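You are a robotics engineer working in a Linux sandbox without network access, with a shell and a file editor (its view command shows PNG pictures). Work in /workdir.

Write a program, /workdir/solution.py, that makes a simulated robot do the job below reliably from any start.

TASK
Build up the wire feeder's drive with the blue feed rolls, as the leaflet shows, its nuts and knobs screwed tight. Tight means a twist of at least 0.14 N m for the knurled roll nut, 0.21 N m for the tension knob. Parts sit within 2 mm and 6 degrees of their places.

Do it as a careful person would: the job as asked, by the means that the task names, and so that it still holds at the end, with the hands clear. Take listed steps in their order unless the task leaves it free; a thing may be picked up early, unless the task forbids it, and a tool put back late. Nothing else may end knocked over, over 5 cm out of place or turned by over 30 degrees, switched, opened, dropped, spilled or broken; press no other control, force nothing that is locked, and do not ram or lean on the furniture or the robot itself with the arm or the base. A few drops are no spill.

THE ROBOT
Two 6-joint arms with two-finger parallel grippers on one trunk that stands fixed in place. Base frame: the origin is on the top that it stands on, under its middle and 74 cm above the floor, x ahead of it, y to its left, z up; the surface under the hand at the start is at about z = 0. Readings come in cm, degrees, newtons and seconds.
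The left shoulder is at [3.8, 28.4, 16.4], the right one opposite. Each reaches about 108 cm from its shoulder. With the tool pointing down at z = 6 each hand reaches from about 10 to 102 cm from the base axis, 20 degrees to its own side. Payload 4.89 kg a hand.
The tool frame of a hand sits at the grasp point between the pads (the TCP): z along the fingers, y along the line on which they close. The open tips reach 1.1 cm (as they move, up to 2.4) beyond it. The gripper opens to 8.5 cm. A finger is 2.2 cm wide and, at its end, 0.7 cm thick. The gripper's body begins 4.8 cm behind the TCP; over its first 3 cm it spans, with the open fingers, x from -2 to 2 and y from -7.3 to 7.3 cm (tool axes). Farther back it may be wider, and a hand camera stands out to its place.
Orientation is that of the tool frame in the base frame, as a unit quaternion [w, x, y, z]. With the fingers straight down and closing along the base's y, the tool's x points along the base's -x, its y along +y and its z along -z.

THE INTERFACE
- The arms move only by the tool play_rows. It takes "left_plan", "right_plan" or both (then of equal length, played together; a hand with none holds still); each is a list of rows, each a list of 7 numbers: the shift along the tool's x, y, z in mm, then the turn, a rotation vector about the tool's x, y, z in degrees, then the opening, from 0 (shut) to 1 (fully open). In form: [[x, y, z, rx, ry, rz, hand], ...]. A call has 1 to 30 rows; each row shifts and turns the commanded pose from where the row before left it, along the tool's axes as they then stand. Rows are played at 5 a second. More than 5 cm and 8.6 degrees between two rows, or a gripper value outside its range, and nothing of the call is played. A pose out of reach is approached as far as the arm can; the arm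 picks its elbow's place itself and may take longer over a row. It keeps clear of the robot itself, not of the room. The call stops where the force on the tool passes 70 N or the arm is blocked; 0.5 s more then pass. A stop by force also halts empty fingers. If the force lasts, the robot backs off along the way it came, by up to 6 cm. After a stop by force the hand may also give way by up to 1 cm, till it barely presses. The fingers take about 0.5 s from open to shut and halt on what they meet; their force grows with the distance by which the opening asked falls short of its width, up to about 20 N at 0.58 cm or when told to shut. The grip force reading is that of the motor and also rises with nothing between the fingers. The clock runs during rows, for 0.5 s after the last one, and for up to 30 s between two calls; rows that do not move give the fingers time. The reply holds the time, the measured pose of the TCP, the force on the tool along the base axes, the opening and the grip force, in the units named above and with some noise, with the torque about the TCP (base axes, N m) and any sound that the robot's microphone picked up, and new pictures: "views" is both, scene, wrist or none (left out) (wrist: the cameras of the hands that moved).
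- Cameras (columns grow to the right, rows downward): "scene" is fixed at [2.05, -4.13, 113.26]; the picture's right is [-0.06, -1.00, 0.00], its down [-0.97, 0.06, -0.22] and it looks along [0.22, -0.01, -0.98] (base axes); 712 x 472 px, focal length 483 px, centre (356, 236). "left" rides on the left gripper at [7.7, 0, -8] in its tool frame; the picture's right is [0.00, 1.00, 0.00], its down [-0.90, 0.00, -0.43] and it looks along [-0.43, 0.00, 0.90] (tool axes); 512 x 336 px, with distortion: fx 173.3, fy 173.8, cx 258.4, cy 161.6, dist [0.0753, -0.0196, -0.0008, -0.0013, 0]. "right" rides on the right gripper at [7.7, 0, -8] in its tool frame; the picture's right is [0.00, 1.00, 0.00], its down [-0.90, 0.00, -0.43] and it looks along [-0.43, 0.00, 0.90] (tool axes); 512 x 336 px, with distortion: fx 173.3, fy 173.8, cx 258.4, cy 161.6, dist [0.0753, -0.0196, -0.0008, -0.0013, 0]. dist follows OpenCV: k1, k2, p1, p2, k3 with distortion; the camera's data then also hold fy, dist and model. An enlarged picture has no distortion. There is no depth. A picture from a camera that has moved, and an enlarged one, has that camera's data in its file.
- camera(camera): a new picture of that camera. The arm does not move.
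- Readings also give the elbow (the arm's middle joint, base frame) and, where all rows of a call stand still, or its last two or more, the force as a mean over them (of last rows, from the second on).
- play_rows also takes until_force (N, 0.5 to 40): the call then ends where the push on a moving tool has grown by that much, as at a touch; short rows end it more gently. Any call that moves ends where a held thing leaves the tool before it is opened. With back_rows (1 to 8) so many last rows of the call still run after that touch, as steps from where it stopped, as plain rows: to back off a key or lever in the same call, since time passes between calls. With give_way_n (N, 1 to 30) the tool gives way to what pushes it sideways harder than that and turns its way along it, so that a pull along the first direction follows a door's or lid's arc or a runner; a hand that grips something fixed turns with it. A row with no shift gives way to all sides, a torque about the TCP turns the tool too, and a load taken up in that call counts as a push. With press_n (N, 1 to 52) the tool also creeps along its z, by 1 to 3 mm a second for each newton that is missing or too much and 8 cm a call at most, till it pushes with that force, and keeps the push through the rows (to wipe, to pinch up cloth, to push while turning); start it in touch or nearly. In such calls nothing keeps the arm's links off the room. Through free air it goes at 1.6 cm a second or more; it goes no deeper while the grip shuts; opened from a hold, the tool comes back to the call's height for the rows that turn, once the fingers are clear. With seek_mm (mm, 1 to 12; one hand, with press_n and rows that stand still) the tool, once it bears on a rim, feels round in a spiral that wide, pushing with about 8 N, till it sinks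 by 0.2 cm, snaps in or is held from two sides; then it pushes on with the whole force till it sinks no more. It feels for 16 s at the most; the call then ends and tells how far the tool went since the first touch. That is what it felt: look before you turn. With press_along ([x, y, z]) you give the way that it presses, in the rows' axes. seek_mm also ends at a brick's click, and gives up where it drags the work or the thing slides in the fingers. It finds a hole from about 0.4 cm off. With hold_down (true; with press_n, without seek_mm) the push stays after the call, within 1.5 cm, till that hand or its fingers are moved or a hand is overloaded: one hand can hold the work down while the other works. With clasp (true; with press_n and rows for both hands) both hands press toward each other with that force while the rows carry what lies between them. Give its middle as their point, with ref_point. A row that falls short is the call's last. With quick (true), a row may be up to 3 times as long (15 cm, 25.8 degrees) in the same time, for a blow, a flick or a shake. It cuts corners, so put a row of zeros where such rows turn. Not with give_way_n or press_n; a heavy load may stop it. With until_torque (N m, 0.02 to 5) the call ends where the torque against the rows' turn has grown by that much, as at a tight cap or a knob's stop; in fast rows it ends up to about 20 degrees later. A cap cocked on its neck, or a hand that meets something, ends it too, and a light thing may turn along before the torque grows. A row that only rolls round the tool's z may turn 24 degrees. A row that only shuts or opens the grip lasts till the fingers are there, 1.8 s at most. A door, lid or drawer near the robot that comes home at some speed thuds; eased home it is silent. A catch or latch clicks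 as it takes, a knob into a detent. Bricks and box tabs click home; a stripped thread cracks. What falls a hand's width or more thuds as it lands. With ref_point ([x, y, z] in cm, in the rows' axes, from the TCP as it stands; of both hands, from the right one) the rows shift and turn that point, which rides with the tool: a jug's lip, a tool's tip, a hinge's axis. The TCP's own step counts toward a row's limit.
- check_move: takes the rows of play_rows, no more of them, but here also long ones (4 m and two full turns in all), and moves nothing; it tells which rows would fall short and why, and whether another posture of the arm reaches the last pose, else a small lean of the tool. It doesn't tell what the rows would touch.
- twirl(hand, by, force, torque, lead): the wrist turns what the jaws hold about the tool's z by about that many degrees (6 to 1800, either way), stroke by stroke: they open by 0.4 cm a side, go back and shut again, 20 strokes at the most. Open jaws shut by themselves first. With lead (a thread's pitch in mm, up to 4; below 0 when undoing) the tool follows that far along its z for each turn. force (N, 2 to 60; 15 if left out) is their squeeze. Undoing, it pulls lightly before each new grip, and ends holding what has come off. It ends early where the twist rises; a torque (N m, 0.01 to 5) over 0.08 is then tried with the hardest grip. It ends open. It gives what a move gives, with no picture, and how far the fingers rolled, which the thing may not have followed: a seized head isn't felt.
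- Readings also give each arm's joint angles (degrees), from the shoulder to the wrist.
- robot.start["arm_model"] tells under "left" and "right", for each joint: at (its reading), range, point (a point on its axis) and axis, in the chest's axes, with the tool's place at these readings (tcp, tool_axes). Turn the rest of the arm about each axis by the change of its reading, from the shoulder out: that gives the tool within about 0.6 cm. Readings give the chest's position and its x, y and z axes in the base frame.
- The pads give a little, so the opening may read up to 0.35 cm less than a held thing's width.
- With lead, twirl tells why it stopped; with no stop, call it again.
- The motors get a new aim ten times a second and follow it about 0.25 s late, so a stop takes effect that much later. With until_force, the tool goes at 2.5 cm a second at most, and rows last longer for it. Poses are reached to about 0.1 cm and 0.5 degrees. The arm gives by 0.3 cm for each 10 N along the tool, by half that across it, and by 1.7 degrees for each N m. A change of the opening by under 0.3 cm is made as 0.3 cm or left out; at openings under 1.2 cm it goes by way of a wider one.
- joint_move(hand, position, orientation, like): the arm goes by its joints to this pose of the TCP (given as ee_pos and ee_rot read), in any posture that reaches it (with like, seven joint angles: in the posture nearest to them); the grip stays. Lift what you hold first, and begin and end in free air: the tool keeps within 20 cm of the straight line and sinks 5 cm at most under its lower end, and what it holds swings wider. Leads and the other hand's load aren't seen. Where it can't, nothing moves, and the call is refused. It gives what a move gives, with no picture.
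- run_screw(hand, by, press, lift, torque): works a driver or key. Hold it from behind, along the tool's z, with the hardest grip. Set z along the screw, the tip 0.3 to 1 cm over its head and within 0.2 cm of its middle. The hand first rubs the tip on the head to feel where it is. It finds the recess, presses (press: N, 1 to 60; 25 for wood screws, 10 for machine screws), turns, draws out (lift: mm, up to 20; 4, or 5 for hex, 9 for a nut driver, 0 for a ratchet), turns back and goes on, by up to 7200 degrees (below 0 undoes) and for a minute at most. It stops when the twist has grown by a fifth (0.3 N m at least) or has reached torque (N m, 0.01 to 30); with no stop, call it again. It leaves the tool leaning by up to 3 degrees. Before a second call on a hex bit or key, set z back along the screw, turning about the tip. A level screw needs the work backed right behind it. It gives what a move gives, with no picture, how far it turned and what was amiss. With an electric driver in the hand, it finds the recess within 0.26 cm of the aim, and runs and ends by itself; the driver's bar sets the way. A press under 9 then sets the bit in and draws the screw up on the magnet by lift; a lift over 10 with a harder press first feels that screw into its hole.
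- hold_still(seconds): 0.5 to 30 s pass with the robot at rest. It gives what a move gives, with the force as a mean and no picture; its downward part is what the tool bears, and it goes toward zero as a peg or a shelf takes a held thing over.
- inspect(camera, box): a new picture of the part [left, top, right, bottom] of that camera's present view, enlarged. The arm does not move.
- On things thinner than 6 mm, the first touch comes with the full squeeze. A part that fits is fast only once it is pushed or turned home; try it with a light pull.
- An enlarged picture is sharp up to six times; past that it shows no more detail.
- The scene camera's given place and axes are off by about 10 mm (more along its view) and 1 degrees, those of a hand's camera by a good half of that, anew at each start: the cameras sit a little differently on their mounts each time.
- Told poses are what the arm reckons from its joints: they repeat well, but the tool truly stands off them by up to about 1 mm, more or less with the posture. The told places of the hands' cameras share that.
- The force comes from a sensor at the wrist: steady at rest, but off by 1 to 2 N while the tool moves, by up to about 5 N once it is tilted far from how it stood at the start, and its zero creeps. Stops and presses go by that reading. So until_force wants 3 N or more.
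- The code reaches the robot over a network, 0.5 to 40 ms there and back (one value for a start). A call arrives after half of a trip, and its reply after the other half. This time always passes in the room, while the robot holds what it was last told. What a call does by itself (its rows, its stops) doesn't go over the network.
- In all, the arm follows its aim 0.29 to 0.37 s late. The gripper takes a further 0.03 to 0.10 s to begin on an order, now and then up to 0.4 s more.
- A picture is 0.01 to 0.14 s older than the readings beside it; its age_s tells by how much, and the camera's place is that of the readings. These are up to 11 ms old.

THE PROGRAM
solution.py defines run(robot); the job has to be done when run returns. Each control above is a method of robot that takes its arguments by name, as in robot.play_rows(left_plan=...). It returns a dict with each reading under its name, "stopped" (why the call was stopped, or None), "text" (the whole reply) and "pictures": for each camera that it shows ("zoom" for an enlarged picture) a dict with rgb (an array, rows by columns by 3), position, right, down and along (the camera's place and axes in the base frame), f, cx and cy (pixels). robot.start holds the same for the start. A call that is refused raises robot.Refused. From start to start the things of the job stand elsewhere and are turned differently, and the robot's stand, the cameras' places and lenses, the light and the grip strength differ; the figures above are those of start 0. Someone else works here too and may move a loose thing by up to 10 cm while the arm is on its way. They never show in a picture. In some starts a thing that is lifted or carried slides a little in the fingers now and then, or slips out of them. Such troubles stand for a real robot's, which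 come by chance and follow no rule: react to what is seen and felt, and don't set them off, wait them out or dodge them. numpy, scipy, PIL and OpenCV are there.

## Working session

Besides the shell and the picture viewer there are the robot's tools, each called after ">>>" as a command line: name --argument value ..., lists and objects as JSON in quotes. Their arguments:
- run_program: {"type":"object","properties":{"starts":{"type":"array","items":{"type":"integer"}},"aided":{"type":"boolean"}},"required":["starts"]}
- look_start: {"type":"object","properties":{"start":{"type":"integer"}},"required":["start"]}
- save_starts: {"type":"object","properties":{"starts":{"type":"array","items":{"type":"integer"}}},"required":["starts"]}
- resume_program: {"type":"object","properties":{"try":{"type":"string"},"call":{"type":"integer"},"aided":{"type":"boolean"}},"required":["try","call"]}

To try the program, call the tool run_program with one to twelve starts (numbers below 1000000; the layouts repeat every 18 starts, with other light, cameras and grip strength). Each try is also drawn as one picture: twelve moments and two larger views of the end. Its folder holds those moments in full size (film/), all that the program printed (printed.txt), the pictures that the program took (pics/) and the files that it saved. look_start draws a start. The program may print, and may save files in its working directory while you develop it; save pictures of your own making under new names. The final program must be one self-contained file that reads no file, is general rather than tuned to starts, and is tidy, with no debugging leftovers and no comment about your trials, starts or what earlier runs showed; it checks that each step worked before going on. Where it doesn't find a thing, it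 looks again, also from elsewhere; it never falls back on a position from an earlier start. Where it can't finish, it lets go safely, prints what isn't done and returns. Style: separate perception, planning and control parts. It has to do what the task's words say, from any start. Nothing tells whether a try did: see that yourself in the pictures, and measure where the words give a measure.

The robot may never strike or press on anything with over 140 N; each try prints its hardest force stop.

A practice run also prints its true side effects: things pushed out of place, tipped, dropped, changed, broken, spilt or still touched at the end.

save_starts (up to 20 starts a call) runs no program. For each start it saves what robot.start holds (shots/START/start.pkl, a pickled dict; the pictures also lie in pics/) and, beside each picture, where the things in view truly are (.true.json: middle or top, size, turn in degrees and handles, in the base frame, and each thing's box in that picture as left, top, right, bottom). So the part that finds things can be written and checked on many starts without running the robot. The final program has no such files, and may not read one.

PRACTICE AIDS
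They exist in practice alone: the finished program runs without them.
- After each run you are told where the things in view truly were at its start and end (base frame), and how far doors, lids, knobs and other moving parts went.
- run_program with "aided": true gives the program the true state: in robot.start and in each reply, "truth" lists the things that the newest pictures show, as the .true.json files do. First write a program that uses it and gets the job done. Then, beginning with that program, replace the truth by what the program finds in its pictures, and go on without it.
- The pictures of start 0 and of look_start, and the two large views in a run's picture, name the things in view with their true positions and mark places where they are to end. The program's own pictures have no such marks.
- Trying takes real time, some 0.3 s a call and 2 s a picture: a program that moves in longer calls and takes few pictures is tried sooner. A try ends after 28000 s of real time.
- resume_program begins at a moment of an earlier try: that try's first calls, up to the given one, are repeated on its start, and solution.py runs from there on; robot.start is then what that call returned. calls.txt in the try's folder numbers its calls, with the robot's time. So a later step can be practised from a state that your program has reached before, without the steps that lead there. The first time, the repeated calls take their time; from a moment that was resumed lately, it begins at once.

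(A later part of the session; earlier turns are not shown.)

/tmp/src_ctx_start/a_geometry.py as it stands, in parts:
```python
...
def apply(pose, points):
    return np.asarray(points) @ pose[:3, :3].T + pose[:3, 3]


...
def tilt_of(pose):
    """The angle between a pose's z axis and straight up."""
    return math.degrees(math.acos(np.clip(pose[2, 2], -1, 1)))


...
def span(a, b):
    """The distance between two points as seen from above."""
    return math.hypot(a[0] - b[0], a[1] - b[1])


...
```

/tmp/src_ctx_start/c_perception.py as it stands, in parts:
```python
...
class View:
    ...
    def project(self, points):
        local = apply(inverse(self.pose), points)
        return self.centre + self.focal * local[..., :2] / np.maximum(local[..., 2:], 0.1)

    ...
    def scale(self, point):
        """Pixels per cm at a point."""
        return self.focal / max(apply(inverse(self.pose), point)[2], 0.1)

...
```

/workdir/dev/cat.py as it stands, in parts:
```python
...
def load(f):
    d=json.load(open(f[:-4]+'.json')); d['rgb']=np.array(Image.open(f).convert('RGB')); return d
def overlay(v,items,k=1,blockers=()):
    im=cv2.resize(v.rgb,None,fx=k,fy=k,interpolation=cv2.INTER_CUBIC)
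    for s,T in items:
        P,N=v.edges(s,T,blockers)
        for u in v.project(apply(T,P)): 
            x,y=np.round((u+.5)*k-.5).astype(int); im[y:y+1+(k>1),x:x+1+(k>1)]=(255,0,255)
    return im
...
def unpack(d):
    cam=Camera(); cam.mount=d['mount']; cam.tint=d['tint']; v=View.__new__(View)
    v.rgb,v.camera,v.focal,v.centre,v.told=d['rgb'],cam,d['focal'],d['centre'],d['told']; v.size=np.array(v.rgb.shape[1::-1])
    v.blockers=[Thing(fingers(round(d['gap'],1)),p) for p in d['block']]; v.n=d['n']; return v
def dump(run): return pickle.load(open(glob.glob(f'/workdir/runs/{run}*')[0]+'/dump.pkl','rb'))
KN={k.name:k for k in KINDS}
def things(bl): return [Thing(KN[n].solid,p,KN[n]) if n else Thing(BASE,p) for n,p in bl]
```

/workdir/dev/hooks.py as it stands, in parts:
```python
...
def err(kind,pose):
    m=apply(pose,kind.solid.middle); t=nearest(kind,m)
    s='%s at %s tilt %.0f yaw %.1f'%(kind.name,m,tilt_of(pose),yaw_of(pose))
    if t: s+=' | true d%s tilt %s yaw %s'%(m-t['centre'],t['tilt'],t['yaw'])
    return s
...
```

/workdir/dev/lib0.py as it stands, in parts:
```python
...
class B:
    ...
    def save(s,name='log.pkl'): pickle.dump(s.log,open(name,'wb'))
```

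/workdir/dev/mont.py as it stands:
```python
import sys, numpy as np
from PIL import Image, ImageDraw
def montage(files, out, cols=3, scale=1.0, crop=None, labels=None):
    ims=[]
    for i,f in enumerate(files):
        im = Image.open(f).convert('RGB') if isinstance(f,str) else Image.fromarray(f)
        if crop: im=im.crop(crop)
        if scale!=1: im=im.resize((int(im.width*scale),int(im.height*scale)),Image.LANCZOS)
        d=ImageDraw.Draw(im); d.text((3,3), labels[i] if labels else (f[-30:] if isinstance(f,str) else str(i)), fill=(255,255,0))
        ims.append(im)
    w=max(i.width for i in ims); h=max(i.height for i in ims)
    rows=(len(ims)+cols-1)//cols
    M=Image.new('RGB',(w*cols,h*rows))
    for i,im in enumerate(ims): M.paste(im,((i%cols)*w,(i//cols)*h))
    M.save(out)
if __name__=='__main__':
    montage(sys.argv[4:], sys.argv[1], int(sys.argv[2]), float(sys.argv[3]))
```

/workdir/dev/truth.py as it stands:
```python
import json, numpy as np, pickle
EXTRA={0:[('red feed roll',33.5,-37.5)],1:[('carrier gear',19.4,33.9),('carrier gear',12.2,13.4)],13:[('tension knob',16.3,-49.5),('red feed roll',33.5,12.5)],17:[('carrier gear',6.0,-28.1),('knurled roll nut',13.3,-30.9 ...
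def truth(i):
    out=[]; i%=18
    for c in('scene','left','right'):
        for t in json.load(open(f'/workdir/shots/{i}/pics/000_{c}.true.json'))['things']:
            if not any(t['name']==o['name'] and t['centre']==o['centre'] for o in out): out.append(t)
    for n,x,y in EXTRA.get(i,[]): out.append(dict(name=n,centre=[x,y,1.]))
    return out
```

View /workdir/runs/035_start17/film.png

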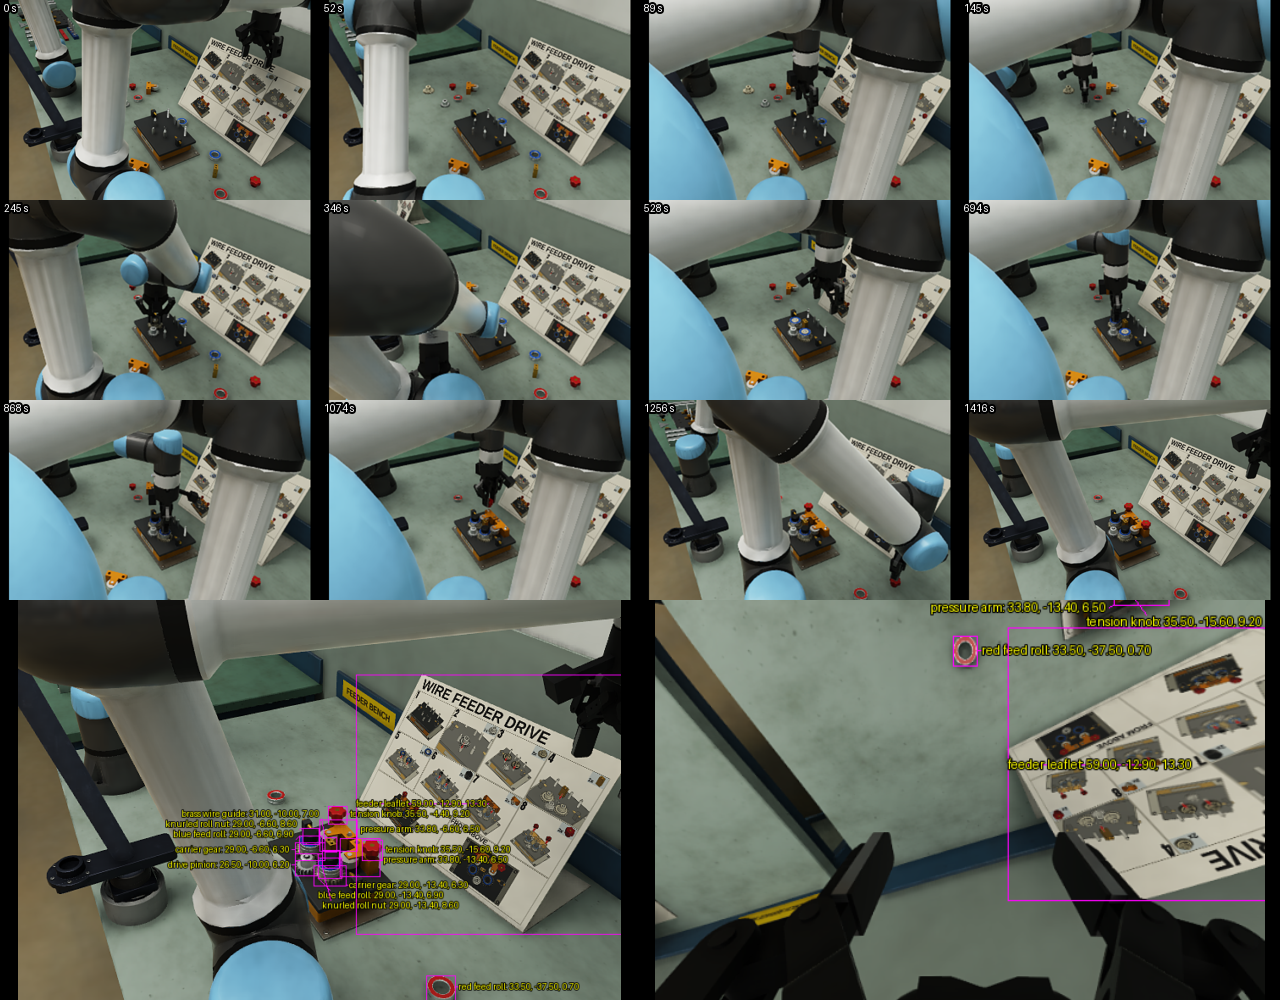

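```bash
cd /workdir; cat > dev/collect.py <<'E'
from cat import *
import os
out=[]
for d in sorted(glob.glob('/workdir/runs/0[2-9]*')):
    if int(os.path.basename(d)[:3])<25 or not os.path.exists(d+'/dump.pkl'): continue
    for e in pickle.load(open(d+'/dump.pkl','rb')):
        if e[0]=='resolve':
            _,V,name,p,fl,bl,t,(sc,pose)=e
            k=KN[name]; m=apply(pose,k.solid.middle)
            dist=np.linalg.norm(m-t['centre']) if t else None
            dp=span(p,t['centre']) if t else None
            out.append(dict(run=os.path.basename(d),V=V,name=name,p=p,fl=fl,bl=bl,t=t,sc=sc,pose=pose))
            print(len(out)-1,os.path.basename(d),name[-6:],'sc %.2f'%sc,'tilt %.0f'%tilt_of(pose),'m',m,'| true',t and (t['tilt'],'dist %.1f dp %.1f'%(dist,dp)))
pickle.dump(out,open('/tmp/resolves.pkl','wb'))
E
python3 dev/collect.py | cut -c1-130
```

```text
0 025_start4 d roll sc 0.83 tilt 1 m [ 48.03 -45.94   0.68] | true (0, 'dist 0.1 dp 0.1')
1 025_start4 ll nut sc 0.65 tilt 0 m [17.83 20.07  0.9 ] | true (0, 'dist 0.1 dp 0.1')
2 025_start4 n knob sc 0.69 tilt 2 m [ 42.08 -42.96   1.26] | true (0, 'dist 0.1 dp 0.1')
3 025_start5 r gear sc 0.70 tilt 1 m [40.58 13.06  1.35] | true (0, 'dist 0.1 dp 0.1')
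4 025_start5 ll nut sc 0.66 tilt 1 m [  3.01 -18.96   0.89] | true (0, 'dist 0.1 dp 0.1')
5 025_start5 ll nut sc 0.64 tilt 2 m [  3.05 -19.     0.84] | true (0, 'dist 0.1 dp 0.1')
6 025_start5 ll nut sc 0.64 tilt 1 m [  2.99 -18.98   0.86] | true (0, 'dist 0.1 dp 0.1')
7 025_start5 ll nut sc 0.65 tilt 1 m [  3.07 -18.98   0.84] | true (0, 'dist 0.1 dp 0.1')
8 025_start5 ll nut sc 0.66 tilt 1 m [  3.03 -18.94   0.85] | true (0, 'dist 0.2 dp 0.1')
9 025_start5 ll nut sc 0.69 tilt 1 m [  3.06 -19.     0.84] | true (0, 'dist 0.1 dp 0.1')
10 025_start5 ll nut sc 0.63 tilt 1 m [  3.01 -18.95   0.82] | true (0, 'dist 0.2 dp 0.1')
11 025_start5 ll nut sc 0.63 tilt 1 m [  3.02 -19.     0.77] | true (0, 'dist 0.2 dp 0.0')
12 025_start5 ll nut sc 0.63 tilt 1 m [  2.96 -18.9    0.86] | true (0, 'dist 0.1 dp 0.1')
13 025_start5 ll nut sc 0.65 tilt 1 m [  3.04 -19.03   0.86] | true (0, 'dist 0.1 dp 0.1')
14 025_start5 ll nut sc 0.64 tilt 1 m [  3.01 -18.93   0.85] | true (0, 'dist 0.2 dp 0.2')
15 025_start6 r gear sc 0.77 tilt 0 m [21.03 20.03  1.27] | true (0, 'dist 0.1 dp 0.1')
16 025_start6 r gear sc 0.74 tilt 1 m [20.96 19.97  1.27] | true (0, 'dist 0.1 dp 0.1')
17 025_start6  guide sc 0.72 tilt 1 m [21.05 19.84  1.95] | true (0, 'dist 0.1 dp 0.0')
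18 025_start7 r gear sc 0.69 tilt 1 m [ 20.97 -19.03   1.33] | true (0, 'dist 0.1 dp 0.1')
19 025_start9 pinion sc 0.34 tilt 123 m [23.55 28.65  1.38] | true (123, 'dist 0.2 dp 0.2')
20 025_start9 pinion sc 0.20 tilt 99 m [25.04 27.97  1.45] | true (123, 'dist 1.5 dp 2.0')
21 025_start9 pinion sc 0.57 tilt 89 m [32.49  3.88  0.26] | true (123, 'dist 26.4 dp 25.8')
22 025_start9 pinion sc 0.52 tilt 91 m [32.71 -1.63 -0.35] | true (123, 'dist 31.7 dp 30.7')
23 025_start9 pinion sc 0.47 tilt 91 m [32.79 -0.81  0.85] | true (123, 'dist 30.9 dp 29.6')
24 025_start9 pinion sc 0.49 tilt 90 m [32.77 -2.21 -0.24] | true (123, 'dist 32.3 dp 31.3')
25 025_start9 pinion sc 0.48 tilt 92 m [32.75 -1.99  0.56] | true (123, 'dist 32.0 dp 33.3')
26 025_start9 pinion sc 0.51 tilt 90 m [33.95  0.79 -0.85] | true (123, 'dist 29.8 dp 30.5')
27 025_start9 pinion sc 0.49 tilt 91 m [32.75  1.73  0.22] | true (123, 'dist 28.5 dp 28.7')
28 025_start9 pinion sc 0.48 tilt 89 m [32.76 -1.83 -0.08] | true (123, 'dist 31.9 dp 30.8')
29 025_start9 pinion sc 0.49 tilt 93 m [32.61  1.57 -0.52] | true (123, 'dist 28.6 dp 29.9')
30 025_start9 pinion sc 0.36 tilt 89 m [32.81 -1.16  0.45] | true (123, 'dist 31.2 dp 31.5')
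31 025_start9 pinion sc 0.21 tilt 87 m [5.54 0.3  0.46] | true (123, 'dist 33.7 dp 34.2')
32 025_start9 pinion sc 0.17 tilt 111 m [25.58 28.31 -0.15] | true (123, 'dist 2.5 dp 1.6')
33 025_start9 pinion sc 0.57 tilt 77 m [32.32 -3.95  0.08] | true (123, 'dist 33.8 dp 35.2')
34 025_start9 pinion sc 0.49 tilt 90 m [32.64 -1.78 -1.15] | true (123, 'dist 31.9 dp 32.8')
35 025_start9 pinion sc 0.50 tilt 89 m [32.74 -0.9   0.87] | true (123, 'dist 31.0 dp 29.7')
36 027_start0 d roll sc 0.83 tilt 1 m [38.27  7.33  0.68] | true (0, 'dist 0.1 dp 0.1')
37 027_start0 d roll sc 0.78 tilt 1 m [ 38.92 -52.     0.68] | true (0, 'dist 0.1 dp 0.1')
38 027_start0 d roll sc 0.85 tilt 0 m [ 38.94 -51.94   0.69] | true (0, 'dist 0.1 dp 0.1')
39 027_start0 d roll sc 0.82 tilt 0 m [ 31.17 -53.91   0.7 ] | true (0, 'dist 0.0 dp 0.1')
40 027_start10 pinion sc 0.81 tilt 0 m [27.06 -9.93  1.18] | true (0, 'dist 0.1 dp 0.0')
41 027_start10 re arm sc 0.78 tilt 1 m [ 25.1  -21.63   1.48] | true (0, 'dist 0.0 dp 0.0')
42 027_start11 r gear sc 0.78 tilt 1 m [ 50.88 -51.96   1.33] | true (0, 'dist 0.1 dp 0.2')
43 027_start11 ll nut sc 0.30 tilt 117 m [ 38.1  -13.37   2.17] | true (0, 'dist 13.0 dp 11.3')
44 027_start11 ll nut sc 0.31 tilt 90 m [38.01 -8.39  1.31] | true (0, 'dist 11.7 dp 9.8')
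45 027_start11 ll nut sc 0.15 tilt 107 m [ 5.25 -1.05  1.32] | true (0, 'dist 25.4 dp 23.5')
46 027_start11 ll nut sc 0.23 tilt 118 m [18.98 60.21  1.32] | true (0, 'dist 39.6 dp 38.2')
47 027_start11 ll nut sc 0.66 tilt 121 m [36.73 -3.71 -0.36] | true (0, 'dist 12.2 dp 9.6')
48 027_start12 r gear sc 0.73 tilt 1 m [39.06 -1.17  1.29] | true (0, 'dist 0.1 dp 0.2')
49 027_start12 d roll sc 0.86 tilt 1 m [ 38.99 -52.14   0.7 ] | true (0, 'dist 0.1 dp 0.1')
50 027_start12 ll nut sc 0.66 tilt 1 m [ 38.93 -52.09   0.9 ] | true (0, 'dist 0.1 dp 0.1')
51 027_start12 ll nut sc 0.66 tilt 1 m [ 38.98 -51.93   0.87] | true (0, 'dist 0.1 dp 0.1')
52 027_start5 ll nut sc 0.69 tilt 1 m [ 21.12 -24.86   0.84] | true (0, 'dist 0.2 dp 0.2')
53 027_start5 re arm sc 0.70 tilt 1 m [38.98 32.01  1.51] | true (0, 'dist 0.2 dp 0.2')
54 027_start5 n knob sc 0.70 tilt 1 m [ 45.02 -51.85   1.21] | true (0, 'dist 0.1 dp 0.1')
55 027_start8 pinion sc 0.78 tilt 0 m [48.01 43.95  1.16] | true (0, 'dist 0.1 dp 0.0')
56 027_start8 d roll sc 0.83 tilt 1 m [ 42.01 -40.01   0.73] | true (0, 'dist 0.1 dp 0.2')
57 028_start1 pinion sc 0.79 tilt 0 m [37.74 32.17  1.18] | true (0, 'dist 0.2 dp 0.1')
58 028_start1 r gear sc 0.81 tilt 1 m [12.32 13.36  1.34] | true (0, 'dist 0.1 dp 0.1')
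59 028_start1 r gear sc 0.41 tilt 105 m [32.34  4.56 23.62] | true (0, 'dist 29.0 dp 18.7')
60 028_start1 r gear sc 0.81 tilt 1 m [21.12 -9.96  1.37] | true (0, 'dist 0.1 dp 0.1')
61 028_start1  guide sc 0.71 tilt 91 m [42.16 -8.07  0.54] | true (90, 'dist 0.2 dp 0.3')
62 028_start1  guide sc 0.70 tilt 90 m [42.05 -8.15  0.61] | true (90, 'dist 0.1 dp 0.1')
63 028_start1  guide sc 0.72 tilt 90 m [42.04 -8.15  0.59] | true (90, 'dist 0.1 dp 0.0')
64 028_start1  guide sc 0.72 tilt 90 m [42.07 -8.07  0.68] | true (90, 'dist 0.1 dp 0.1')
65 028_start1  guide sc 0.73 tilt 90 m [42.13 -8.09  0.55] | true (90, 'dist 0.1 dp 0.1')
66 028_start1  guide sc 0.72 tilt 90 m [42.03 -8.17  0.57] | true (90, 'dist 0.1 dp 0.1')
67 028_start1  guide sc 0.75 tilt 90 m [42.05 -8.16  0.57] | true (90, 'dist 0.1 dp 0.0')
68 028_start1  guide sc 0.75 tilt 92 m [42.11 -8.04  0.55] | true (90, 'dist 0.1 dp 0.0')
69 028_start1  guide sc 0.77 tilt 90 m [42.1  -8.09  0.59] | true (90, 'dist 0.1 dp 0.1')
70 028_start1  guide sc 0.72 tilt 90 m [42.04 -8.18  0.56] | true (90, 'dist 0.1 dp 0.1')
71 028_start1  guide sc 0.73 tilt 90 m [42.05 -8.17  0.55] | true (90, 'dist 0.1 dp 0.0')
72 028_start1 d roll sc 0.76 tilt 0 m [38.11 23.59  0.67] | true (0, 'dist 0.2 dp 0.1')
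73 028_start1 d roll sc 0.72 tilt 1 m [13.15 16.08  0.71] | true (0, 'dist 0.1 dp 0.2')
74 028_start1 ll nut sc 0.66 tilt 177 m [50.27 -7.84  0.85] | true (180, 'dist 0.2 dp 0.5')
75 028_start1 ll nut sc 0.47 tilt 89 m [ 46.14 -17.41   1.27] | true (90, 'dist 0.1 dp 0.2')
76 028_start1 ll nut sc 0.61 tilt 1 m [ 44.76 -21.86   0.87] | true (0, 'dist 0.1 dp 0.1')
77 028_start1 ll nut sc 0.64 tilt 178 m [ 37.86 -16.51   0.85] | true (180, 'dist 0.1 dp 1.1')
78 028_start1 ll nut sc 0.62 tilt 91 m [ 44.62 -18.86   1.41] | true (90, 'dist 0.1 dp 0.3')
79 028_start1 ll nut sc 0.62 tilt 0 m [ 44.98 -19.02   0.87] | true (0, 'dist 0.1 dp 0.1')
80 028_start1 re arm sc 0.78 tilt 0 m [48.9   0.99  1.44] | true (0, 'dist 0.1 dp 0.1')
81 028_start1 re arm sc 0.31 tilt 60 m [37.64  5.78  2.62] | true (90, 'dist 21.1 dp 22.1')
82 028_start1 re arm sc 0.13 tilt 70 m [5.62 0.11 1.94] | true (90, 'dist 22.7 dp 21.1')
83 028_start1 re arm sc 0.66 tilt 90 m [ 25.22 -11.35   2.71] | true (90, 'dist 0.1 dp 1.6')
84 028_start1 re arm sc 0.71 tilt 0 m [33.05 -9.98  1.46] | true (0, 'dist 0.1 dp 0.1')
85 028_start1 n knob sc 0.75 tilt 178 m [42.98 33.33  1.25] | true (180, 'dist 0.1 dp 0.1')
86 028_start1 n knob sc 0.63 tilt 66 m [50.39 51.69  1.3 ] | true (65, 'dist 0.1 dp 0.2')
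87 028_start1 n knob sc 0.72 tilt 1 m [57.01 53.    1.24] | true (0, 'dist 0.2 dp 0.2')
88 028_start1 n knob sc 0.27 tilt 33 m [41.43 30.1   0.44] | true (65, 'dist 0.9 dp 0.1')
89 028_start1 n knob sc 0.19 tilt 71 m [37.69 10.64  2.51] | true (65, 'dist 19.6 dp 19.1')
90 028_start1 n knob sc 0.13 tilt 108 m [5.59 0.83 1.75] | true (65, 'dist 46.0 dp 46.4')
91 028_start1 n knob sc 0.32 tilt 55 m [37.53 10.5   2.19] | true (65, 'dist 19.8 dp 20.7')
92 028_start1 n knob sc 0.30 tilt 60 m [37.96  6.49  2.65] | true (65, 'dist 23.7 dp 23.8')
93 028_start13 pinion sc 0.70 tilt 1 m [36.29 15.65  1.16] | true (0, 'dist 0.1 dp 0.1')
94 028_start13 r gear sc 0.75 tilt 1 m [16.85 -8.74  1.32] | true (0, 'dist 0.1 dp 0.1')
95 028_start13 r gear sc 0.72 tilt 1 m [22.77  3.02  1.3 ] | true (0, 'dist 0.1 dp 0.1')
96 028_start13  guide sc 0.70 tilt 180 m [41.93 34.89  1.97] | true (0, 'dist 0.1 dp 0.1')
97 028_start13  guide sc 0.72 tilt 89 m [45.28 35.13  0.97] | true (90, 'dist 0.1 dp 0.1')
98 028_start13  guide sc 0.74 tilt 90 m [27.18 23.2   1.02] | true (90, 'dist 0.2 dp 0.2')
99 028_start13  guide sc 0.78 tilt 89 m [28.19 26.79  0.57] | true (90, 'dist 0.1 dp 0.2')
100 029_start14 pinion sc 0.34 tilt 123 m [37.28 39.94  1.48] | true (123, 'dist 0.0 dp 0.1')
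101 029_start14 pinion sc 0.38 tilt 123 m [37.31 39.9   1.47] | true (123, 'dist 0.0 dp 0.1')
102 029_start14 pinion sc 0.76 tilt 0 m [41.63 40.41  1.19] | true (0, 'dist 0.1 dp 0.1')
103 029_start14 r gear sc 0.34 tilt 130 m [25.73 23.24  1.62] | true (130, 'dist 0.1 dp 0.5')
104 029_start14 r gear sc 0.41 tilt 130 m [25.74 23.24  1.69] | true (130, 'dist 0.1 dp 0.6')
105 029_start14 r gear sc 0.71 tilt 1 m [42.13 29.68  1.41] | true (0, 'dist 0.1 dp 0.0')
106 029_start14 r gear sc 0.73 tilt 1 m [ 48.14 -39.44   1.36] | true (0, 'dist 0.1 dp 0.1')
107 029_start14 r gear sc 0.70 tilt 1 m [ 50.18 -34.39   1.31] | true (0, 'dist 0.1 dp 0.1')
108 029_start14  guide sc 0.70 tilt 90 m [ 44.71 -34.37   0.51] | true (90, 'dist 0.2 dp 0.1')
109 029_start14  guide sc 0.67 tilt 1 m [ 36.02 -24.82   1.97] | true None
110 029_start14  guide sc 0.29 tilt 89 m [38.11 -5.24  2.38] | true None
111 029_start14  guide sc 0.22 tilt 90 m [5.4  2.28 2.33] | true None
112 029_start14  guide sc 0.30 tilt 73 m [54.03 15.53  2.53] | true None
113 029_start14  guide sc 0.37 tilt 90 m [37.96 -1.92  2.19] | true None
114 029_start14  guide sc 0.39 tilt 72 m [37.42  1.6   1.51] | true None
115 029_start14  guide sc 0.30 tilt 90 m [38.13 -7.5   2.38] | true None
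116 029_start14 d roll sc 0.82 tilt 0 m [  9.58 -17.2    0.68] | true None
117 029_start14 d roll sc 0.22 tilt 88 m [-5.51 -3.94  1.86] | true None
118 029_start14 d roll sc 0.12 tilt 88 m [5.2  3.05 1.65] | true None
119 029_start14 d roll sc 0.56 tilt 68 m [37.3  -7.43  0.7 ] | true None
120 029_start14 d roll sc 0.22 tilt 89 m [53.99 15.99  0.32] | true None
121 029_start14 d roll sc 0.61 tilt 77 m [36.92 -7.86 -0.37] | true None
122 029_start14 d roll sc 0.59 tilt 63 m [36.63 -1.67 -0.46] | true None
123 029_start14 d roll sc 0.56 tilt 82 m [37.12  0.18 -0.65] | true None
124 029_start14 d roll sc 0.41 tilt 86 m [37.9  -3.54  1.31] | true None
125 029_start14 d roll sc 0.33 tilt 65 m [37.93 -3.58  2.05] | true None
126 029_start14 d roll sc 0.64 tilt 90 m [27.11 28.02  1.98] | true None
127 029_start14 d roll sc 0.12 tilt 73 m [5.62 3.48 0.77] | true None
128 029_start14 d roll sc 0.36 tilt 65 m [37.76 -2.58  1.72] | true None
129 029_start14 d roll sc 0.40 tilt 64 m [37.74  2.11  1.49] | true None
130 029_start14 d roll sc 0.38 tilt 90 m [37.78 -2.26  2.03] | true None
131 029_start14 d roll sc 0.17 tilt 90 m [ 4.48 -0.5   1.95] | true None
132 029_start14 d roll sc 0.32 tilt 60 m [37.86 -9.17  1.65] | true None
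133 029_start14 ll nut sc 0.29 tilt 90 m [ 27.32 -15.19   6.21] | true None
134 029_start14 ll nut sc 0.71 tilt 1 m [ 23.68 -20.62   0.85] | true None
135 029_start14 ll nut sc 0.81 tilt 60 m [36.59 -8.78 -0.23] | true None
136 029_start14 ll nut sc 0.17 tilt 75 m [5.23 0.43 0.23] | true None
137 029_start14 ll nut sc 0.75 tilt 65 m [36.68 -4.75 -0.32] | true None
138 029_start14 ll nut sc 0.36 tilt 90 m [26.29 27.29  1.16] | true None
139 029_start14 ll nut sc 0.40 tilt 89 m [38.03 -0.12  1.16] | true None
140 029_start14 ll nut sc 0.31 tilt 115 m [38.02 -8.23  2.19] | true None
141 029_start14 ll nut sc 0.16 tilt 173 m [ 28.79 -13.2    5.89] | true None
142 029_start14 ll nut sc 0.68 tilt 1 m [ 22.37 -20.14   0.85] | true None
143 029_start14 ll nut sc 0.29 tilt 88 m [37.83 -6.86  0.94] | true None
144 029_start14 ll nut sc 0.17 tilt 71 m [5.1  0.23 0.3 ] | true None
145 029_start14 ll nut sc 0.37 tilt 89 m [26.94 28.03  2.29] | true None
146 029_start14 ll nut sc 0.26 tilt 130 m [57.08 15.8   1.88] | true None
147 029_start14 ll nut sc 0.23 tilt 110 m [ 61.17 -75.75   1.53] | true None
148 029_start14 ll nut sc 0.39 tilt 89 m [38.23 -3.33  2.95] | true None
149 029_start14 ll nut sc 0.75 tilt 120 m [36.73  0.85 -0.45] | true None
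150 029_start14 ll nut sc 0.30 tilt 92 m [ 59.09 -75.5    1.61] | true None
151 029_start14 ll nut sc 0.30 tilt 61 m [37.2  -3.94  0.87] | true None
152 029_start14 re arm sc 0.66 tilt 90 m [35.13 39.22  3.07] | true None
153 029_start14 re arm sc 0.13 tilt 92 m [27.61 28.54  2.17] | true None
154 029_start14 re arm sc 0.17 tilt 67 m [5.12 2.47 2.55] | true None
155 029_start14 re arm sc 0.67 tilt 90 m [35.12 39.22  3.12] | true None
156 029_start14 re arm sc 0.26 tilt 113 m [38.2  -1.06  2.93] | true None
157 029_start14 re arm sc 0.27 tilt 103 m [36.88 -3.57  0.95] | true None
158 029_start14 re arm sc 0.27 tilt 90 m [39.41 -6.78  2.91] | true None
159 029_start14 re arm sc 0.74 tilt 0 m [ 55.55 -41.39   1.48] | true None
160 029_start14 re arm sc 0.30 tilt 70 m [ 70.98 -42.89   0.81] | true None
161 029_start14 re arm sc 0.38 tilt 72 m [ 73.66 -65.46   2.39] | true None
162 029_start14 re arm sc 0.25 tilt 88 m [ 33.93 -76.55   0.44] | true None
163 029_start14 re arm sc 0.12 tilt 92 m [  9.49 -29.63   1.44] | true None
164 029_start14 re arm sc 0.41 tilt 65 m [ 71.28 -41.31  -0.12] | true None
165 029_start14 re arm sc 0.25 tilt 114 m [37.58 -9.51  2.36] | true None
166 029_start14 re arm sc 0.39 tilt 79 m [38.39 -2.72  2.34] | true None
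167 029_start14 re arm sc 0.23 tilt 74 m [56.   17.2   1.44] | true None
168 029_start14 re arm sc 0.19 tilt 68 m [5.04 0.93 0.76] | true None
169 029_start14 re arm sc 0.15 tilt 56 m [27.85 28.33  0.35] | true None
170 029_start14 re arm sc 0.64 tilt 90 m [35.13 39.22  3.12] | true None
171 029_start14 re arm sc 0.64 tilt 90 m [35.13 39.23  3.12] | true None
172 029_start14 re arm sc 0.26 tilt 106 m [36.81  0.6   0.68] | true None
173 029_start14 re arm sc 0.26 tilt 89 m [39.42 -6.54  2.95] | true None
174 029_start14 n knob sc 0.38 tilt 109 m [27.93 -1.97 20.4 ] | true None
175 029_start14 n knob sc 0.78 tilt 178 m [13.62 23.24  1.23] | true None
176 029_start14 n knob sc 0.22 tilt 69 m [27.25 28.63  0.55] | true None
177 029_start14 n knob sc 0.17 tilt 69 m [4.62 1.9  2.73] | true None
178 029_start14 n knob sc 0.40 tilt 56 m [37.37  0.33  2.27] | true None
179 029_start14 n knob sc 0.20 tilt 92 m [27.61 28.07  0.87] | true None
180 029_start14 n knob sc 0.23 tilt 112 m [36.23 38.76  1.83] | true None
181 029_start14 n knob sc 0.23 tilt 91 m [33.69 39.81  1.49] | true None
182 029_start14 n knob sc 0.40 tilt 96 m [37.24 -7.7   2.62] | true None
183 029_start14 n knob sc 0.02 tilt 111 m [59.1  60.62  1.8 ] | true None
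184 029_start14 n knob sc 0.17 tilt 22 m [36.4  38.9   2.39] | true None
185 029_start14 n knob sc 0.50 tilt 112 m [36.6  -1.75  0.4 ] | true None
186 029_start14 n knob sc 0.32 tilt 81 m [36.9   2.2   1.95] | true None
187 029_start14 n knob sc 0.33 tilt 109 m [28.01 -2.   20.66] | true None
188 029_start14 n knob sc 0.58 tilt 65 m [19.11 15.82  1.31] | true None
189 029_start14 n knob sc 0.24 tilt 110 m [26.96 28.42  0.71] | true None
190 029_start14 n knob sc 0.19 tilt 117 m [35.98 38.07  0.98] | true None
191 029_start14 n knob sc 0.19 tilt 90 m [ 4.99 -0.12  2.53] | true None
192 029_start14 n knob sc 0.38 tilt 107 m [36.99 -1.59  1.08] | true None
193 029_start14 n knob sc 0.21 tilt 90 m [36.14 40.5   1.77] | true None
194 029_start14 n knob sc 0.04 tilt 75 m [60.7  31.35  0.18] | true None
195 029_start14 n knob sc 0.64 tilt 91 m [36.81 -3.82 -0.49] | true None
196 029_start14 n knob sc 0.32 tilt 113 m [36.86 -4.47  1.02] | true None
197 029_start14 n knob sc 0.31 tilt 61 m [37.71 -8.85  2.5 ] | true None
198 029_start14 n knob sc 0.02 tilt 126 m [62.24 53.91  2.49] | true None
199 029_start15 pinion sc 0.78 tilt 1 m [ 24.17 -32.98   1.22] | true (0, 'dist 0.0 dp 0.0')
200 029_start15 r gear sc 0.75 tilt 177 m [45.54 47.1   1.42] | true (180, 'dist 0.1 dp 0.1')
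201 029_start15 r gear sc 0.53 tilt 131 m [45.03 40.88  1.66] | true (131, 'dist 0.1 dp 0.6')
202 029_start16 pinion sc 0.62 tilt 177 m [28.15 21.2   1.26] | true (180, 'dist 0.1 dp 0.1')
203 029_start16 pinion sc 0.63 tilt 177 m [33.79 22.25  1.28] | true (180, 'dist 0.2 dp 0.3')
204 029_start16 pinion sc 0.39 tilt 123 m [41.95 37.78  1.44] | true (123, 'dist 0.1 dp 0.2')
205 029_start16 pinion sc 0.78 tilt 1 m [45.06 41.7   1.18] | true (0, 'dist 0.1 dp 0.1')
206 029_start16 r gear sc 0.80 tilt 0 m [20.36 14.9   1.31] | true (0, 'dist 0.1 dp 0.1')
207 029_start16 r gear sc 0.55 tilt 131 m [39.06 42.01  1.68] | true (130, 'dist 0.2 dp 0.8')
208 029_start16 r gear sc 0.47 tilt 132 m [39.06 42.02  1.66] | true (130, 'dist 0.2 dp 0.8')
209 029_start16 r gear sc 0.79 tilt 0 m [38.68 52.48  1.32] | true (0, 'dist 0.1 dp 0.1')
210 029_start16  guide sc 0.82 tilt 90 m [ 62.97 -35.44   0.97] | true (90, 'dist 0.2 dp 0.1')
211 029_start16  guide sc 0.73 tilt 0 m [ 48.06 -42.92   2.  ] | true None
212 029_start16  guide sc 0.60 tilt 90 m [31.84 -3.25  0.36] | true None
213 029_start16  guide sc 0.42 tilt 90 m [32.04  0.38  0.07] | true None
214 029_start16  guide sc 0.14 tilt 69 m [ 5.46 -0.09  1.2 ] | true None
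215 029_start16  guide sc 0.50 tilt 90 m [32.24  3.74 -0.55] | true None
216 029_start16  guide sc 0.45 tilt 16 m [64.69 -1.14  0.32] | true None
217 029_start16  guide sc 0.63 tilt 68 m [31.91  9.45  0.6 ] | true None
218 029_start16  guide sc 0.40 tilt 89 m [55.61 70.48  1.32] | true None
219 029_start16 d roll sc 0.87 tilt 1 m [ 37.36 -18.9    0.7 ] | true None
220 029_start16 d roll sc 0.45 tilt 61 m [32.13 -3.18  0.29] | true None
221 029_start16 d roll sc 0.58 tilt 64 m [31.66 -0.56 -0.47] | true None
222 029_start16 d roll sc 0.39 tilt 65 m [32.86  1.36  1.73] | true None
223 029_start16 d roll sc 0.14 tilt 87 m [5.15 1.34 2.5 ] | true None
224 029_start16 d roll sc 0.37 tilt 64 m [32.82  6.64  1.58] | true None
225 029_start16 d roll sc 0.46 tilt 89 m [33.51  7.33  1.19] | true None
226 029_start16 d roll sc 0.45 tilt 83 m [64.94 -1.52 -0.44] | true None
227 029_start16 d roll sc 0.58 tilt 90 m [32.33  3.13 -0.79] | true None
228 029_start16 d roll sc 0.31 tilt 88 m [53.29 70.6   1.7 ] | true None
229 029_start16 d roll sc 0.85 tilt 0 m [ 34.9  -14.99   0.72] | true None
230 029_start16 d roll sc 0.47 tilt 80 m [32.63 -5.43  2.27] | true None
231 029_start16 d roll sc 0.55 tilt 76 m [32.28 -0.95  0.69] | true None
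232 029_start16 d roll sc 0.62 tilt 64 m [31.63  1.43 -0.5 ] | true None
233 029_start16 d roll sc 0.58 tilt 64 m [31.63  4.11 -0.54] | true None
234 029_start16 d roll sc 0.16 tilt 67 m [4.95 0.23 1.74] | true None
235 029_start16 d roll sc 0.56 tilt 90 m [32.32  3.   -0.75] | true None
236 029_start16 d roll sc 0.26 tilt 89 m [56.3  70.55  1.73] | true None
237 029_start16 d roll sc 0.37 tilt 63 m [32.81  7.54  1.61] | true None
238 029_start16 d roll sc 0.45 tilt 78 m [66.8   1.52  2.02] | true None
239 029_start16 d roll sc 0.19 tilt 90 m [ 59.89 -72.86   0.35] | true None
240 029_start16 ll nut sc 0.72 tilt 178 m [13.69 20.6   0.87] | true None
241 029_start16 ll nut sc 0.40 tilt 89 m [32.96 -0.11  1.12] | true None
242 029_start16 ll nut sc 0.73 tilt 61 m [31.67 -4.73 -0.27] | true None
243 029_start16 ll nut sc 0.37 tilt 87 m [32.96  3.88  1.12] | true None
244 029_start16 ll nut sc 0.55 tilt 97 m [64.48  0.09  1.26] | true None
245 029_start16 ll nut sc 0.32 tilt 90 m [33.01  2.2   1.14] | true None
246 029_start16 ll nut sc 0.41 tilt 87 m [54.75 70.56  1.38] | true None
247 029_start16 ll nut sc 0.64 tilt 1 m [ 47.13 -49.43   0.91] | true None
248 029_start16 ll nut sc 0.26 tilt 93 m [ 37.03 -69.34   0.52] | true None
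249 029_start16 ll nut sc 0.31 tilt 125 m [ 34.24 -77.48   1.96] | true None
250 029_start16 ll nut sc 0.72 tilt 61 m [31.65 -2.98 -0.31] | true None
251 029_start16 ll nut sc 0.63 tilt 55 m [31.62  1.86 -0.22] | true None
252 029_start16 ll nut sc 0.19 tilt 128 m [4.87 0.14 1.08] | true None
253 029_start16 ll nut sc 0.71 tilt 178 m [13.68 20.59  0.86] | true None
254 029_start16 ll nut sc 0.51 tilt 76 m [32.79 -1.79  2.98] | true None
255 029_start16 ll nut sc 0.72 tilt 61 m [31.67  3.83 -0.23] | true None
256 029_start16 ll nut sc 0.55 tilt 97 m [64.63 -0.9   1.24] | true None
257 029_start16 ll nut sc 0.57 tilt 92 m [32.19  9.19 -0.42] | true None
258 029_start16 ll nut sc 0.32 tilt 118 m [ -9.84 -22.71  -0.93] | true None
259 029_start16 ll nut sc 0.28 tilt 90 m [55.27 70.81  0.05] | true None
260 029_start16 re arm sc 0.36 tilt 1 m [37.08 50.4   1.51] | true None
261 029_start16 re arm sc 0.77 tilt 1 m [34.   51.89  1.49] | true None
262 029_start16 re arm sc 0.21 tilt 90 m [-12.27  56.41  -0.53] | true None
263 029_start16 re arm sc 0.25 tilt 92 m [32.31  3.49  0.14] | true None
264 029_start16 re arm sc 0.42 tilt 91 m [31.87 -0.88 -0.69] | true None
265 029_start16 re arm sc 0.12 tilt 90 m [ 4.96 -0.97  3.1 ] | true None
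266 029_start16 re arm sc 0.33 tilt 61 m [32.13 -4.26  1.93] | true None
267 029_start16 re arm sc 0.30 tilt 87 m [54.5  71.47  3.02] | true None
268 029_start16 re arm sc 0.29 tilt 92 m [31.8   2.88  0.11] | true None
269 029_start16 re arm sc 0.35 tilt 85 m [34.5   6.83 -0.03] | true None
270 029_start16 re arm sc 0.58 tilt 97 m [65.22 -0.07  2.32] | true None
271 029_start16 re arm sc 0.81 tilt 0 m [ 34.48 -21.72   1.49] | true None
272 029_start16 re arm sc 0.62 tilt 99 m [31.06 -5.38 -1.93] | true None
273 029_start16 re arm sc 0.47 tilt 100 m [31.42  0.33  0.13] | true None
274 029_start16 re arm sc 0.23 tilt 110 m [32.95  2.56  2.33] | true None
275 029_start16 re arm sc 0.24 tilt 90 m [32.    5.32  3.16] | true None
276 029_start16 re arm sc 0.13 tilt 107 m [4.98 1.38 1.46] | true None
277 029_start16 re arm sc 0.21 tilt 91 m [54.2  71.39  2.79] | true None
278 029_start16 re arm sc 0.37 tilt 91 m [34.45  8.87  0.38] | true None
279 029_start16 re arm sc 0.59 tilt 79 m [66.14 -1.62  1.18] | true None
280 029_start16 re arm sc 0.18 tilt 108 m [ 58.38 -71.25   2.42] | true None
281 029_start16 n knob sc 0.60 tilt 90 m [ 2.09 14.81  1.34] | true None
282 029_start16 n knob sc 0.15 tilt 89 m [4.99 0.51 2.04] | true None
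283 029_start16 n knob sc 0.53 tilt 91 m [31.75  6.43  0.05] | true None
284 029_start16 n knob sc 0.63 tilt 94 m [31.74 -0.8   0.65] | true None
285 029_start16 n knob sc 0.30 tilt 89 m [32.88  1.53  0.02] | true None
286 029_start16 n knob sc 0.33 tilt 108 m [33.38 -3.27  3.09] | true None
287 029_start16 n knob sc 0.32 tilt 109 m [33.36 -6.46  3.13] | true None
288 029_start16 n knob sc 0.29 tilt 87 m [54.31 69.87  1.48] | true None
289 029_start16 n knob sc 0.47 tilt 89 m [32.95  8.01 -0.77] | true None
290 029_start16 n knob sc 0.44 tilt 101 m [66.23 -0.53  1.98] | true None
291 029_start16 n knob sc 0.62 tilt 88 m [ 45.78 -54.97   1.49] | true None
292 029_start16 n knob sc 0.37 tilt 106 m [33.39 -3.05  3.07] | true None
293 029_start16 n knob sc 0.35 tilt 91 m [31.89  2.26  1.97] | true None
294 029_start16 n knob sc 0.16 tilt 49 m [5.05 0.35 0.19] | true None
295 029_start16 n knob sc 0.60 tilt 90 m [ 2.07 14.82  1.4 ] | true None
296 029_start16 n knob sc 0.39 tilt 107 m [33.09 -3.11  1.71] | true None
297 029_start16 n knob sc 0.40 tilt 92 m [31.89  6.25  2.04] | true None
298 029_start16 n knob sc 0.39 tilt 101 m [67.43 -0.99  1.81] | true None
299 029_start16 n knob sc 0.20 tilt 91 m [53.8  69.87  1.25] | true None
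300 032_start1  guide sc 0.86 tilt 90 m [ 18.11 -15.95   1.01] | true (90, 'dist 0.1 dp 0.2')
301 032_start1  guide sc 0.79 tilt 90 m [ 18.09 -15.94   0.99] | true (90, 'dist 0.1 dp 0.1')
302 032_start1  guide sc 0.71 tilt 90 m [ 18.08 -16.03   0.93] | true (90, 'dist 0.1 dp 0.2')
303 032_start1  guide sc 0.85 tilt 0 m [ 18.07 -15.99   1.98] | true (0, 'dist 0.1 dp 0.0')
304 034_start1  guide sc 0.75 tilt 90 m [ 18.08 -16.     0.98] | true (90, 'dist 0.1 dp 0.2')
305 034_start1  guide sc 0.82 tilt 0 m [ 15.14 -15.95   1.99] | true (180, 'dist 0.1 dp 0.1')
306 034_start1  guide sc 0.74 tilt 89 m [ 17.97 -16.07   0.94] | true (90, 'dist 0.1 dp 0.2')
307 034_start1  guide sc 0.79 tilt 1 m [ 15.21 -15.97   1.97] | true (180, 'dist 0.1 dp 0.1')
308 034_start1  guide sc 0.75 tilt 90 m [ 18.11 -16.06   0.99] | true (90, 'dist 0.1 dp 0.2')
309 034_start1  guide sc 0.82 tilt 1 m [ 15.08 -16.04   1.96] | true (180, 'dist 0.1 dp 0.1')
310 034_start1  guide sc 0.74 tilt 90 m [ 18.01 -16.02   0.97] | true (90, 'dist 0.1 dp 0.3')
311 034_start1  guide sc 0.87 tilt 0 m [ 18.03 -16.05   2.  ] | true (0, 'dist 0.1 dp 0.1')
312 034_start1  guide sc 0.78 tilt 90 m [ 17.99 -16.12   0.98] | true (90, 'dist 0.1 dp 0.1')
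313 034_start1  guide sc 0.80 tilt 0 m [ 15.15 -15.99   1.96] | true (0, 'dist 0.1 dp 0.0')
314 035_start13  guide sc 0.75 tilt 0 m [23.89  7.99  1.97] | true (0, 'dist 0.2 dp 0.2')
315 035_start13 n knob sc 0.70 tilt 0 m [ 48.11 -52.1    1.27] | true (0, 'dist 0.1 dp 0.1')
316 035_start14 d roll sc 0.80 tilt 1 m [24.01 20.08  0.71] | true (0, 'dist 0.1 dp 0.1')
317 035_start15 r gear sc 0.73 tilt 1 m [42.03 41.07  1.36] | true (0, 'dist 0.1 dp 0.0')
318 035_start15 ll nut sc 0.66 tilt 1 m [42.06 41.07  0.91] | true (0, 'dist 0.1 dp 0.1')
319 035_start16 r gear sc 0.75 tilt 1 m [ 39.1  -51.94   1.33] | true (0, 'dist 0.2 dp 0.2')
320 035_start16  guide sc 0.80 tilt 0 m [ 48.16 -42.98   2.02] | true (0, 'dist 0.1 dp 0.1')
321 035_start16  guide sc 0.75 tilt 89 m [ 50.55 -46.02   0.58] | true (90, 'dist 0.1 dp 0.3')
322 035_start16  guide sc 0.74 tilt 90 m [ 48.75 -43.7    0.55] | true (90, 'dist 0.1 dp 0.3')
323 035_start16  guide sc 0.77 tilt 1 m [ 48.07 -45.85   1.96] | true (0, 'dist 0.2 dp 0.2')
324 035_start16 d roll sc 0.88 tilt 1 m [42.06 41.07  0.71] | true (0, 'dist 0.2 dp 0.2')
325 035_start16 d roll sc 0.82 tilt 1 m [36.98 37.46  0.69] | true (0, 'dist 0.2 dp 0.2')
326 035_start16 ll nut sc 0.67 tilt 1 m [ 41.88 -48.99   0.85] | true (0, 'dist 0.1 dp 0.1')
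327 035_start16 re arm sc 0.79 tilt 1 m [ 44.97 -45.94   1.52] | true (0, 'dist 0.2 dp 0.1')
328 035_start16 re arm sc 0.77 tilt 0 m [41.76 38.02  1.49] | true (0, 'dist 0.1 dp 0.1')
329 035_start17 r gear sc 0.78 tilt 1 m [ 39.02 -52.03   1.29] | true (0, 'dist 0.1 dp 0.1')
330 035_start17 ll nut sc 0.65 tilt 0 m [20.99 11.07  0.83] | true (0, 'dist 0.1 dp 0.0')
331 035_start17 ll nut sc 0.58 tilt 1 m [56.   13.76  0.81] | true (0, 'dist 0.1 dp 0.2')
332 035_start17 ll nut sc 0.62 tilt 1 m [51.04 35.02  0.88] | true (0, 'dist 0.1 dp 0.1')
333 035_start17 re arm sc 0.81 tilt 0 m [42.78 20.13  1.48] | true (0, 'dist 0.1 dp 0.1')
334 035_start17 n knob sc 0.74 tilt 1 m [27.24 10.77  1.24] | true (0, 'dist 0.1 dp 0.0')
335 035_start2 re arm sc 0.76 tilt 0 m [41.97 41.02  1.5 ] | true (0, 'dist 0.0 dp 0.0')
336 035_start2 n knob sc 0.70 tilt 1 m [50.94 34.98  1.26] | true (0, 'dist 0.1 dp 0.0')
337 035_start9  guide sc 0.69 tilt 1 m [ 21.92 -35.85   1.95] | true (0, 'dist 0.2 dp 0.4')
338 035_start9  guide sc 0.74 tilt 1 m [ 41.99 -43.01   1.97] | true (0, 'dist 0.1 dp 0.1')
339 035_start9  guide sc 0.75 tilt 1 m [ 44.84 -40.22   2.01] | true (0, 'dist 0.2 dp 0.2')
340 035_start9 d roll sc 0.82 tilt 0 m [ 8.93 19.99  0.71] | true (0, 'dist 0.2 dp 0.2')
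341 035_start9 re arm sc 0.20 tilt 74 m [24.46 -2.07  5.86] | true (0, 'dist 7.0 dp 7.6')
342 035_start9 re arm sc 0.26 tilt 107 m [33.38 -1.71  2.83] | true (0, 'dist 7.8 dp 7.3')
343 035_start9 re arm sc 0.33 tilt 115 m [32.51 -4.85  2.09] | true (0, 'dist 10.1 dp 10.2')
344 035_start9 re arm sc 0.32 tilt 105 m [33.62 -1.52  3.17] | true (0, 'dist 7.7 dp 6.1')
345 035_start9 re arm sc 0.26 tilt 105 m [33.19  5.23  2.54] | true (0, 'dist 6.3 dp 4.7')
346 035_start9 re arm sc 0.75 tilt 163 m [ 26.09 -23.65   1.98] | true (163, 'dist 0.1 dp 1.4')
347 035_start9 re arm sc 0.68 tilt 90 m [ 33.31 -20.58   2.21] | true (90, 'dist 0.1 dp 1.2')
348 035_start9 re arm sc 0.66 tilt 90 m [ 20.93 -21.86   3.12] | true (90, 'dist 0.1 dp 0.6')
349 035_start9 re arm sc 0.78 tilt 0 m [  8.72 -19.13   1.54] | true (0, 'dist 0.1 dp 0.1')
```

```bash
cd /workdir; cat > dev/rs.py <<'E'
from cat import *
R=pickle.load(open('/tmp/resolves.pkl','rb'))
POS={109,116,126,134,142,152,155,159,170,171,175,188,211,219,229,240,247,253,261,271,281,291,295}
for i,r in enumerate(R):
    k=KN[r['name']]; r['kind']=k; r['i']=i
    r['pos']= i in POS or bool(r['t'] and np.linalg.norm(apply(r['pose'],k.solid.middle)-r['t']['centre'])<.35)
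def views(r): return [unpack(d) for d in r['V']]
def crop(v,im,m,k,rad):
    u=(v.project(m)+.5)*k; s=int(rad*v.scale(m)*k)
    return cv2.resize(cv2.getRectSubPix(im,(2*s,2*s),tuple(map(float,u))),(300,300),interpolation=cv2.INTER_AREA)
def show(ids,poses=None,raw=True):
    rows=[]
    for j,i in enumerate(ids):
        r=R[i]; k=r['kind']; pose=r['pose'] if poses is None else poses[j]; m=apply(pose,k.solid.middle); V=views(r); row=[]
        for v in V:
            if raw: row.append(crop(v,cv2.resize(v.rgb,None,fx=2,fy=2,interpolation=cv2.INTER_CUBIC),m,2,k.solid.size+.5))
            row.append(crop(v,overlay(v,[(k.solid,pose)],2,things(r['bl'])),m,2,k.solid.size+.5))
        row+=[np.zeros((300,300,3),np.uint8)]*((6 if raw else 3)-len(row))
        row=np.hstack(row); cv2.putText(row,str(i),(3,15),0,.5,(255,255,0)); rows.append(row)
    Image.fromarray(np.vstack(rows)).save('/workdir/out/a.png')
E
cd dev; python3 -c "
from rs import *
show([19,100,103,207,75])"
```

```text
(no output)
```

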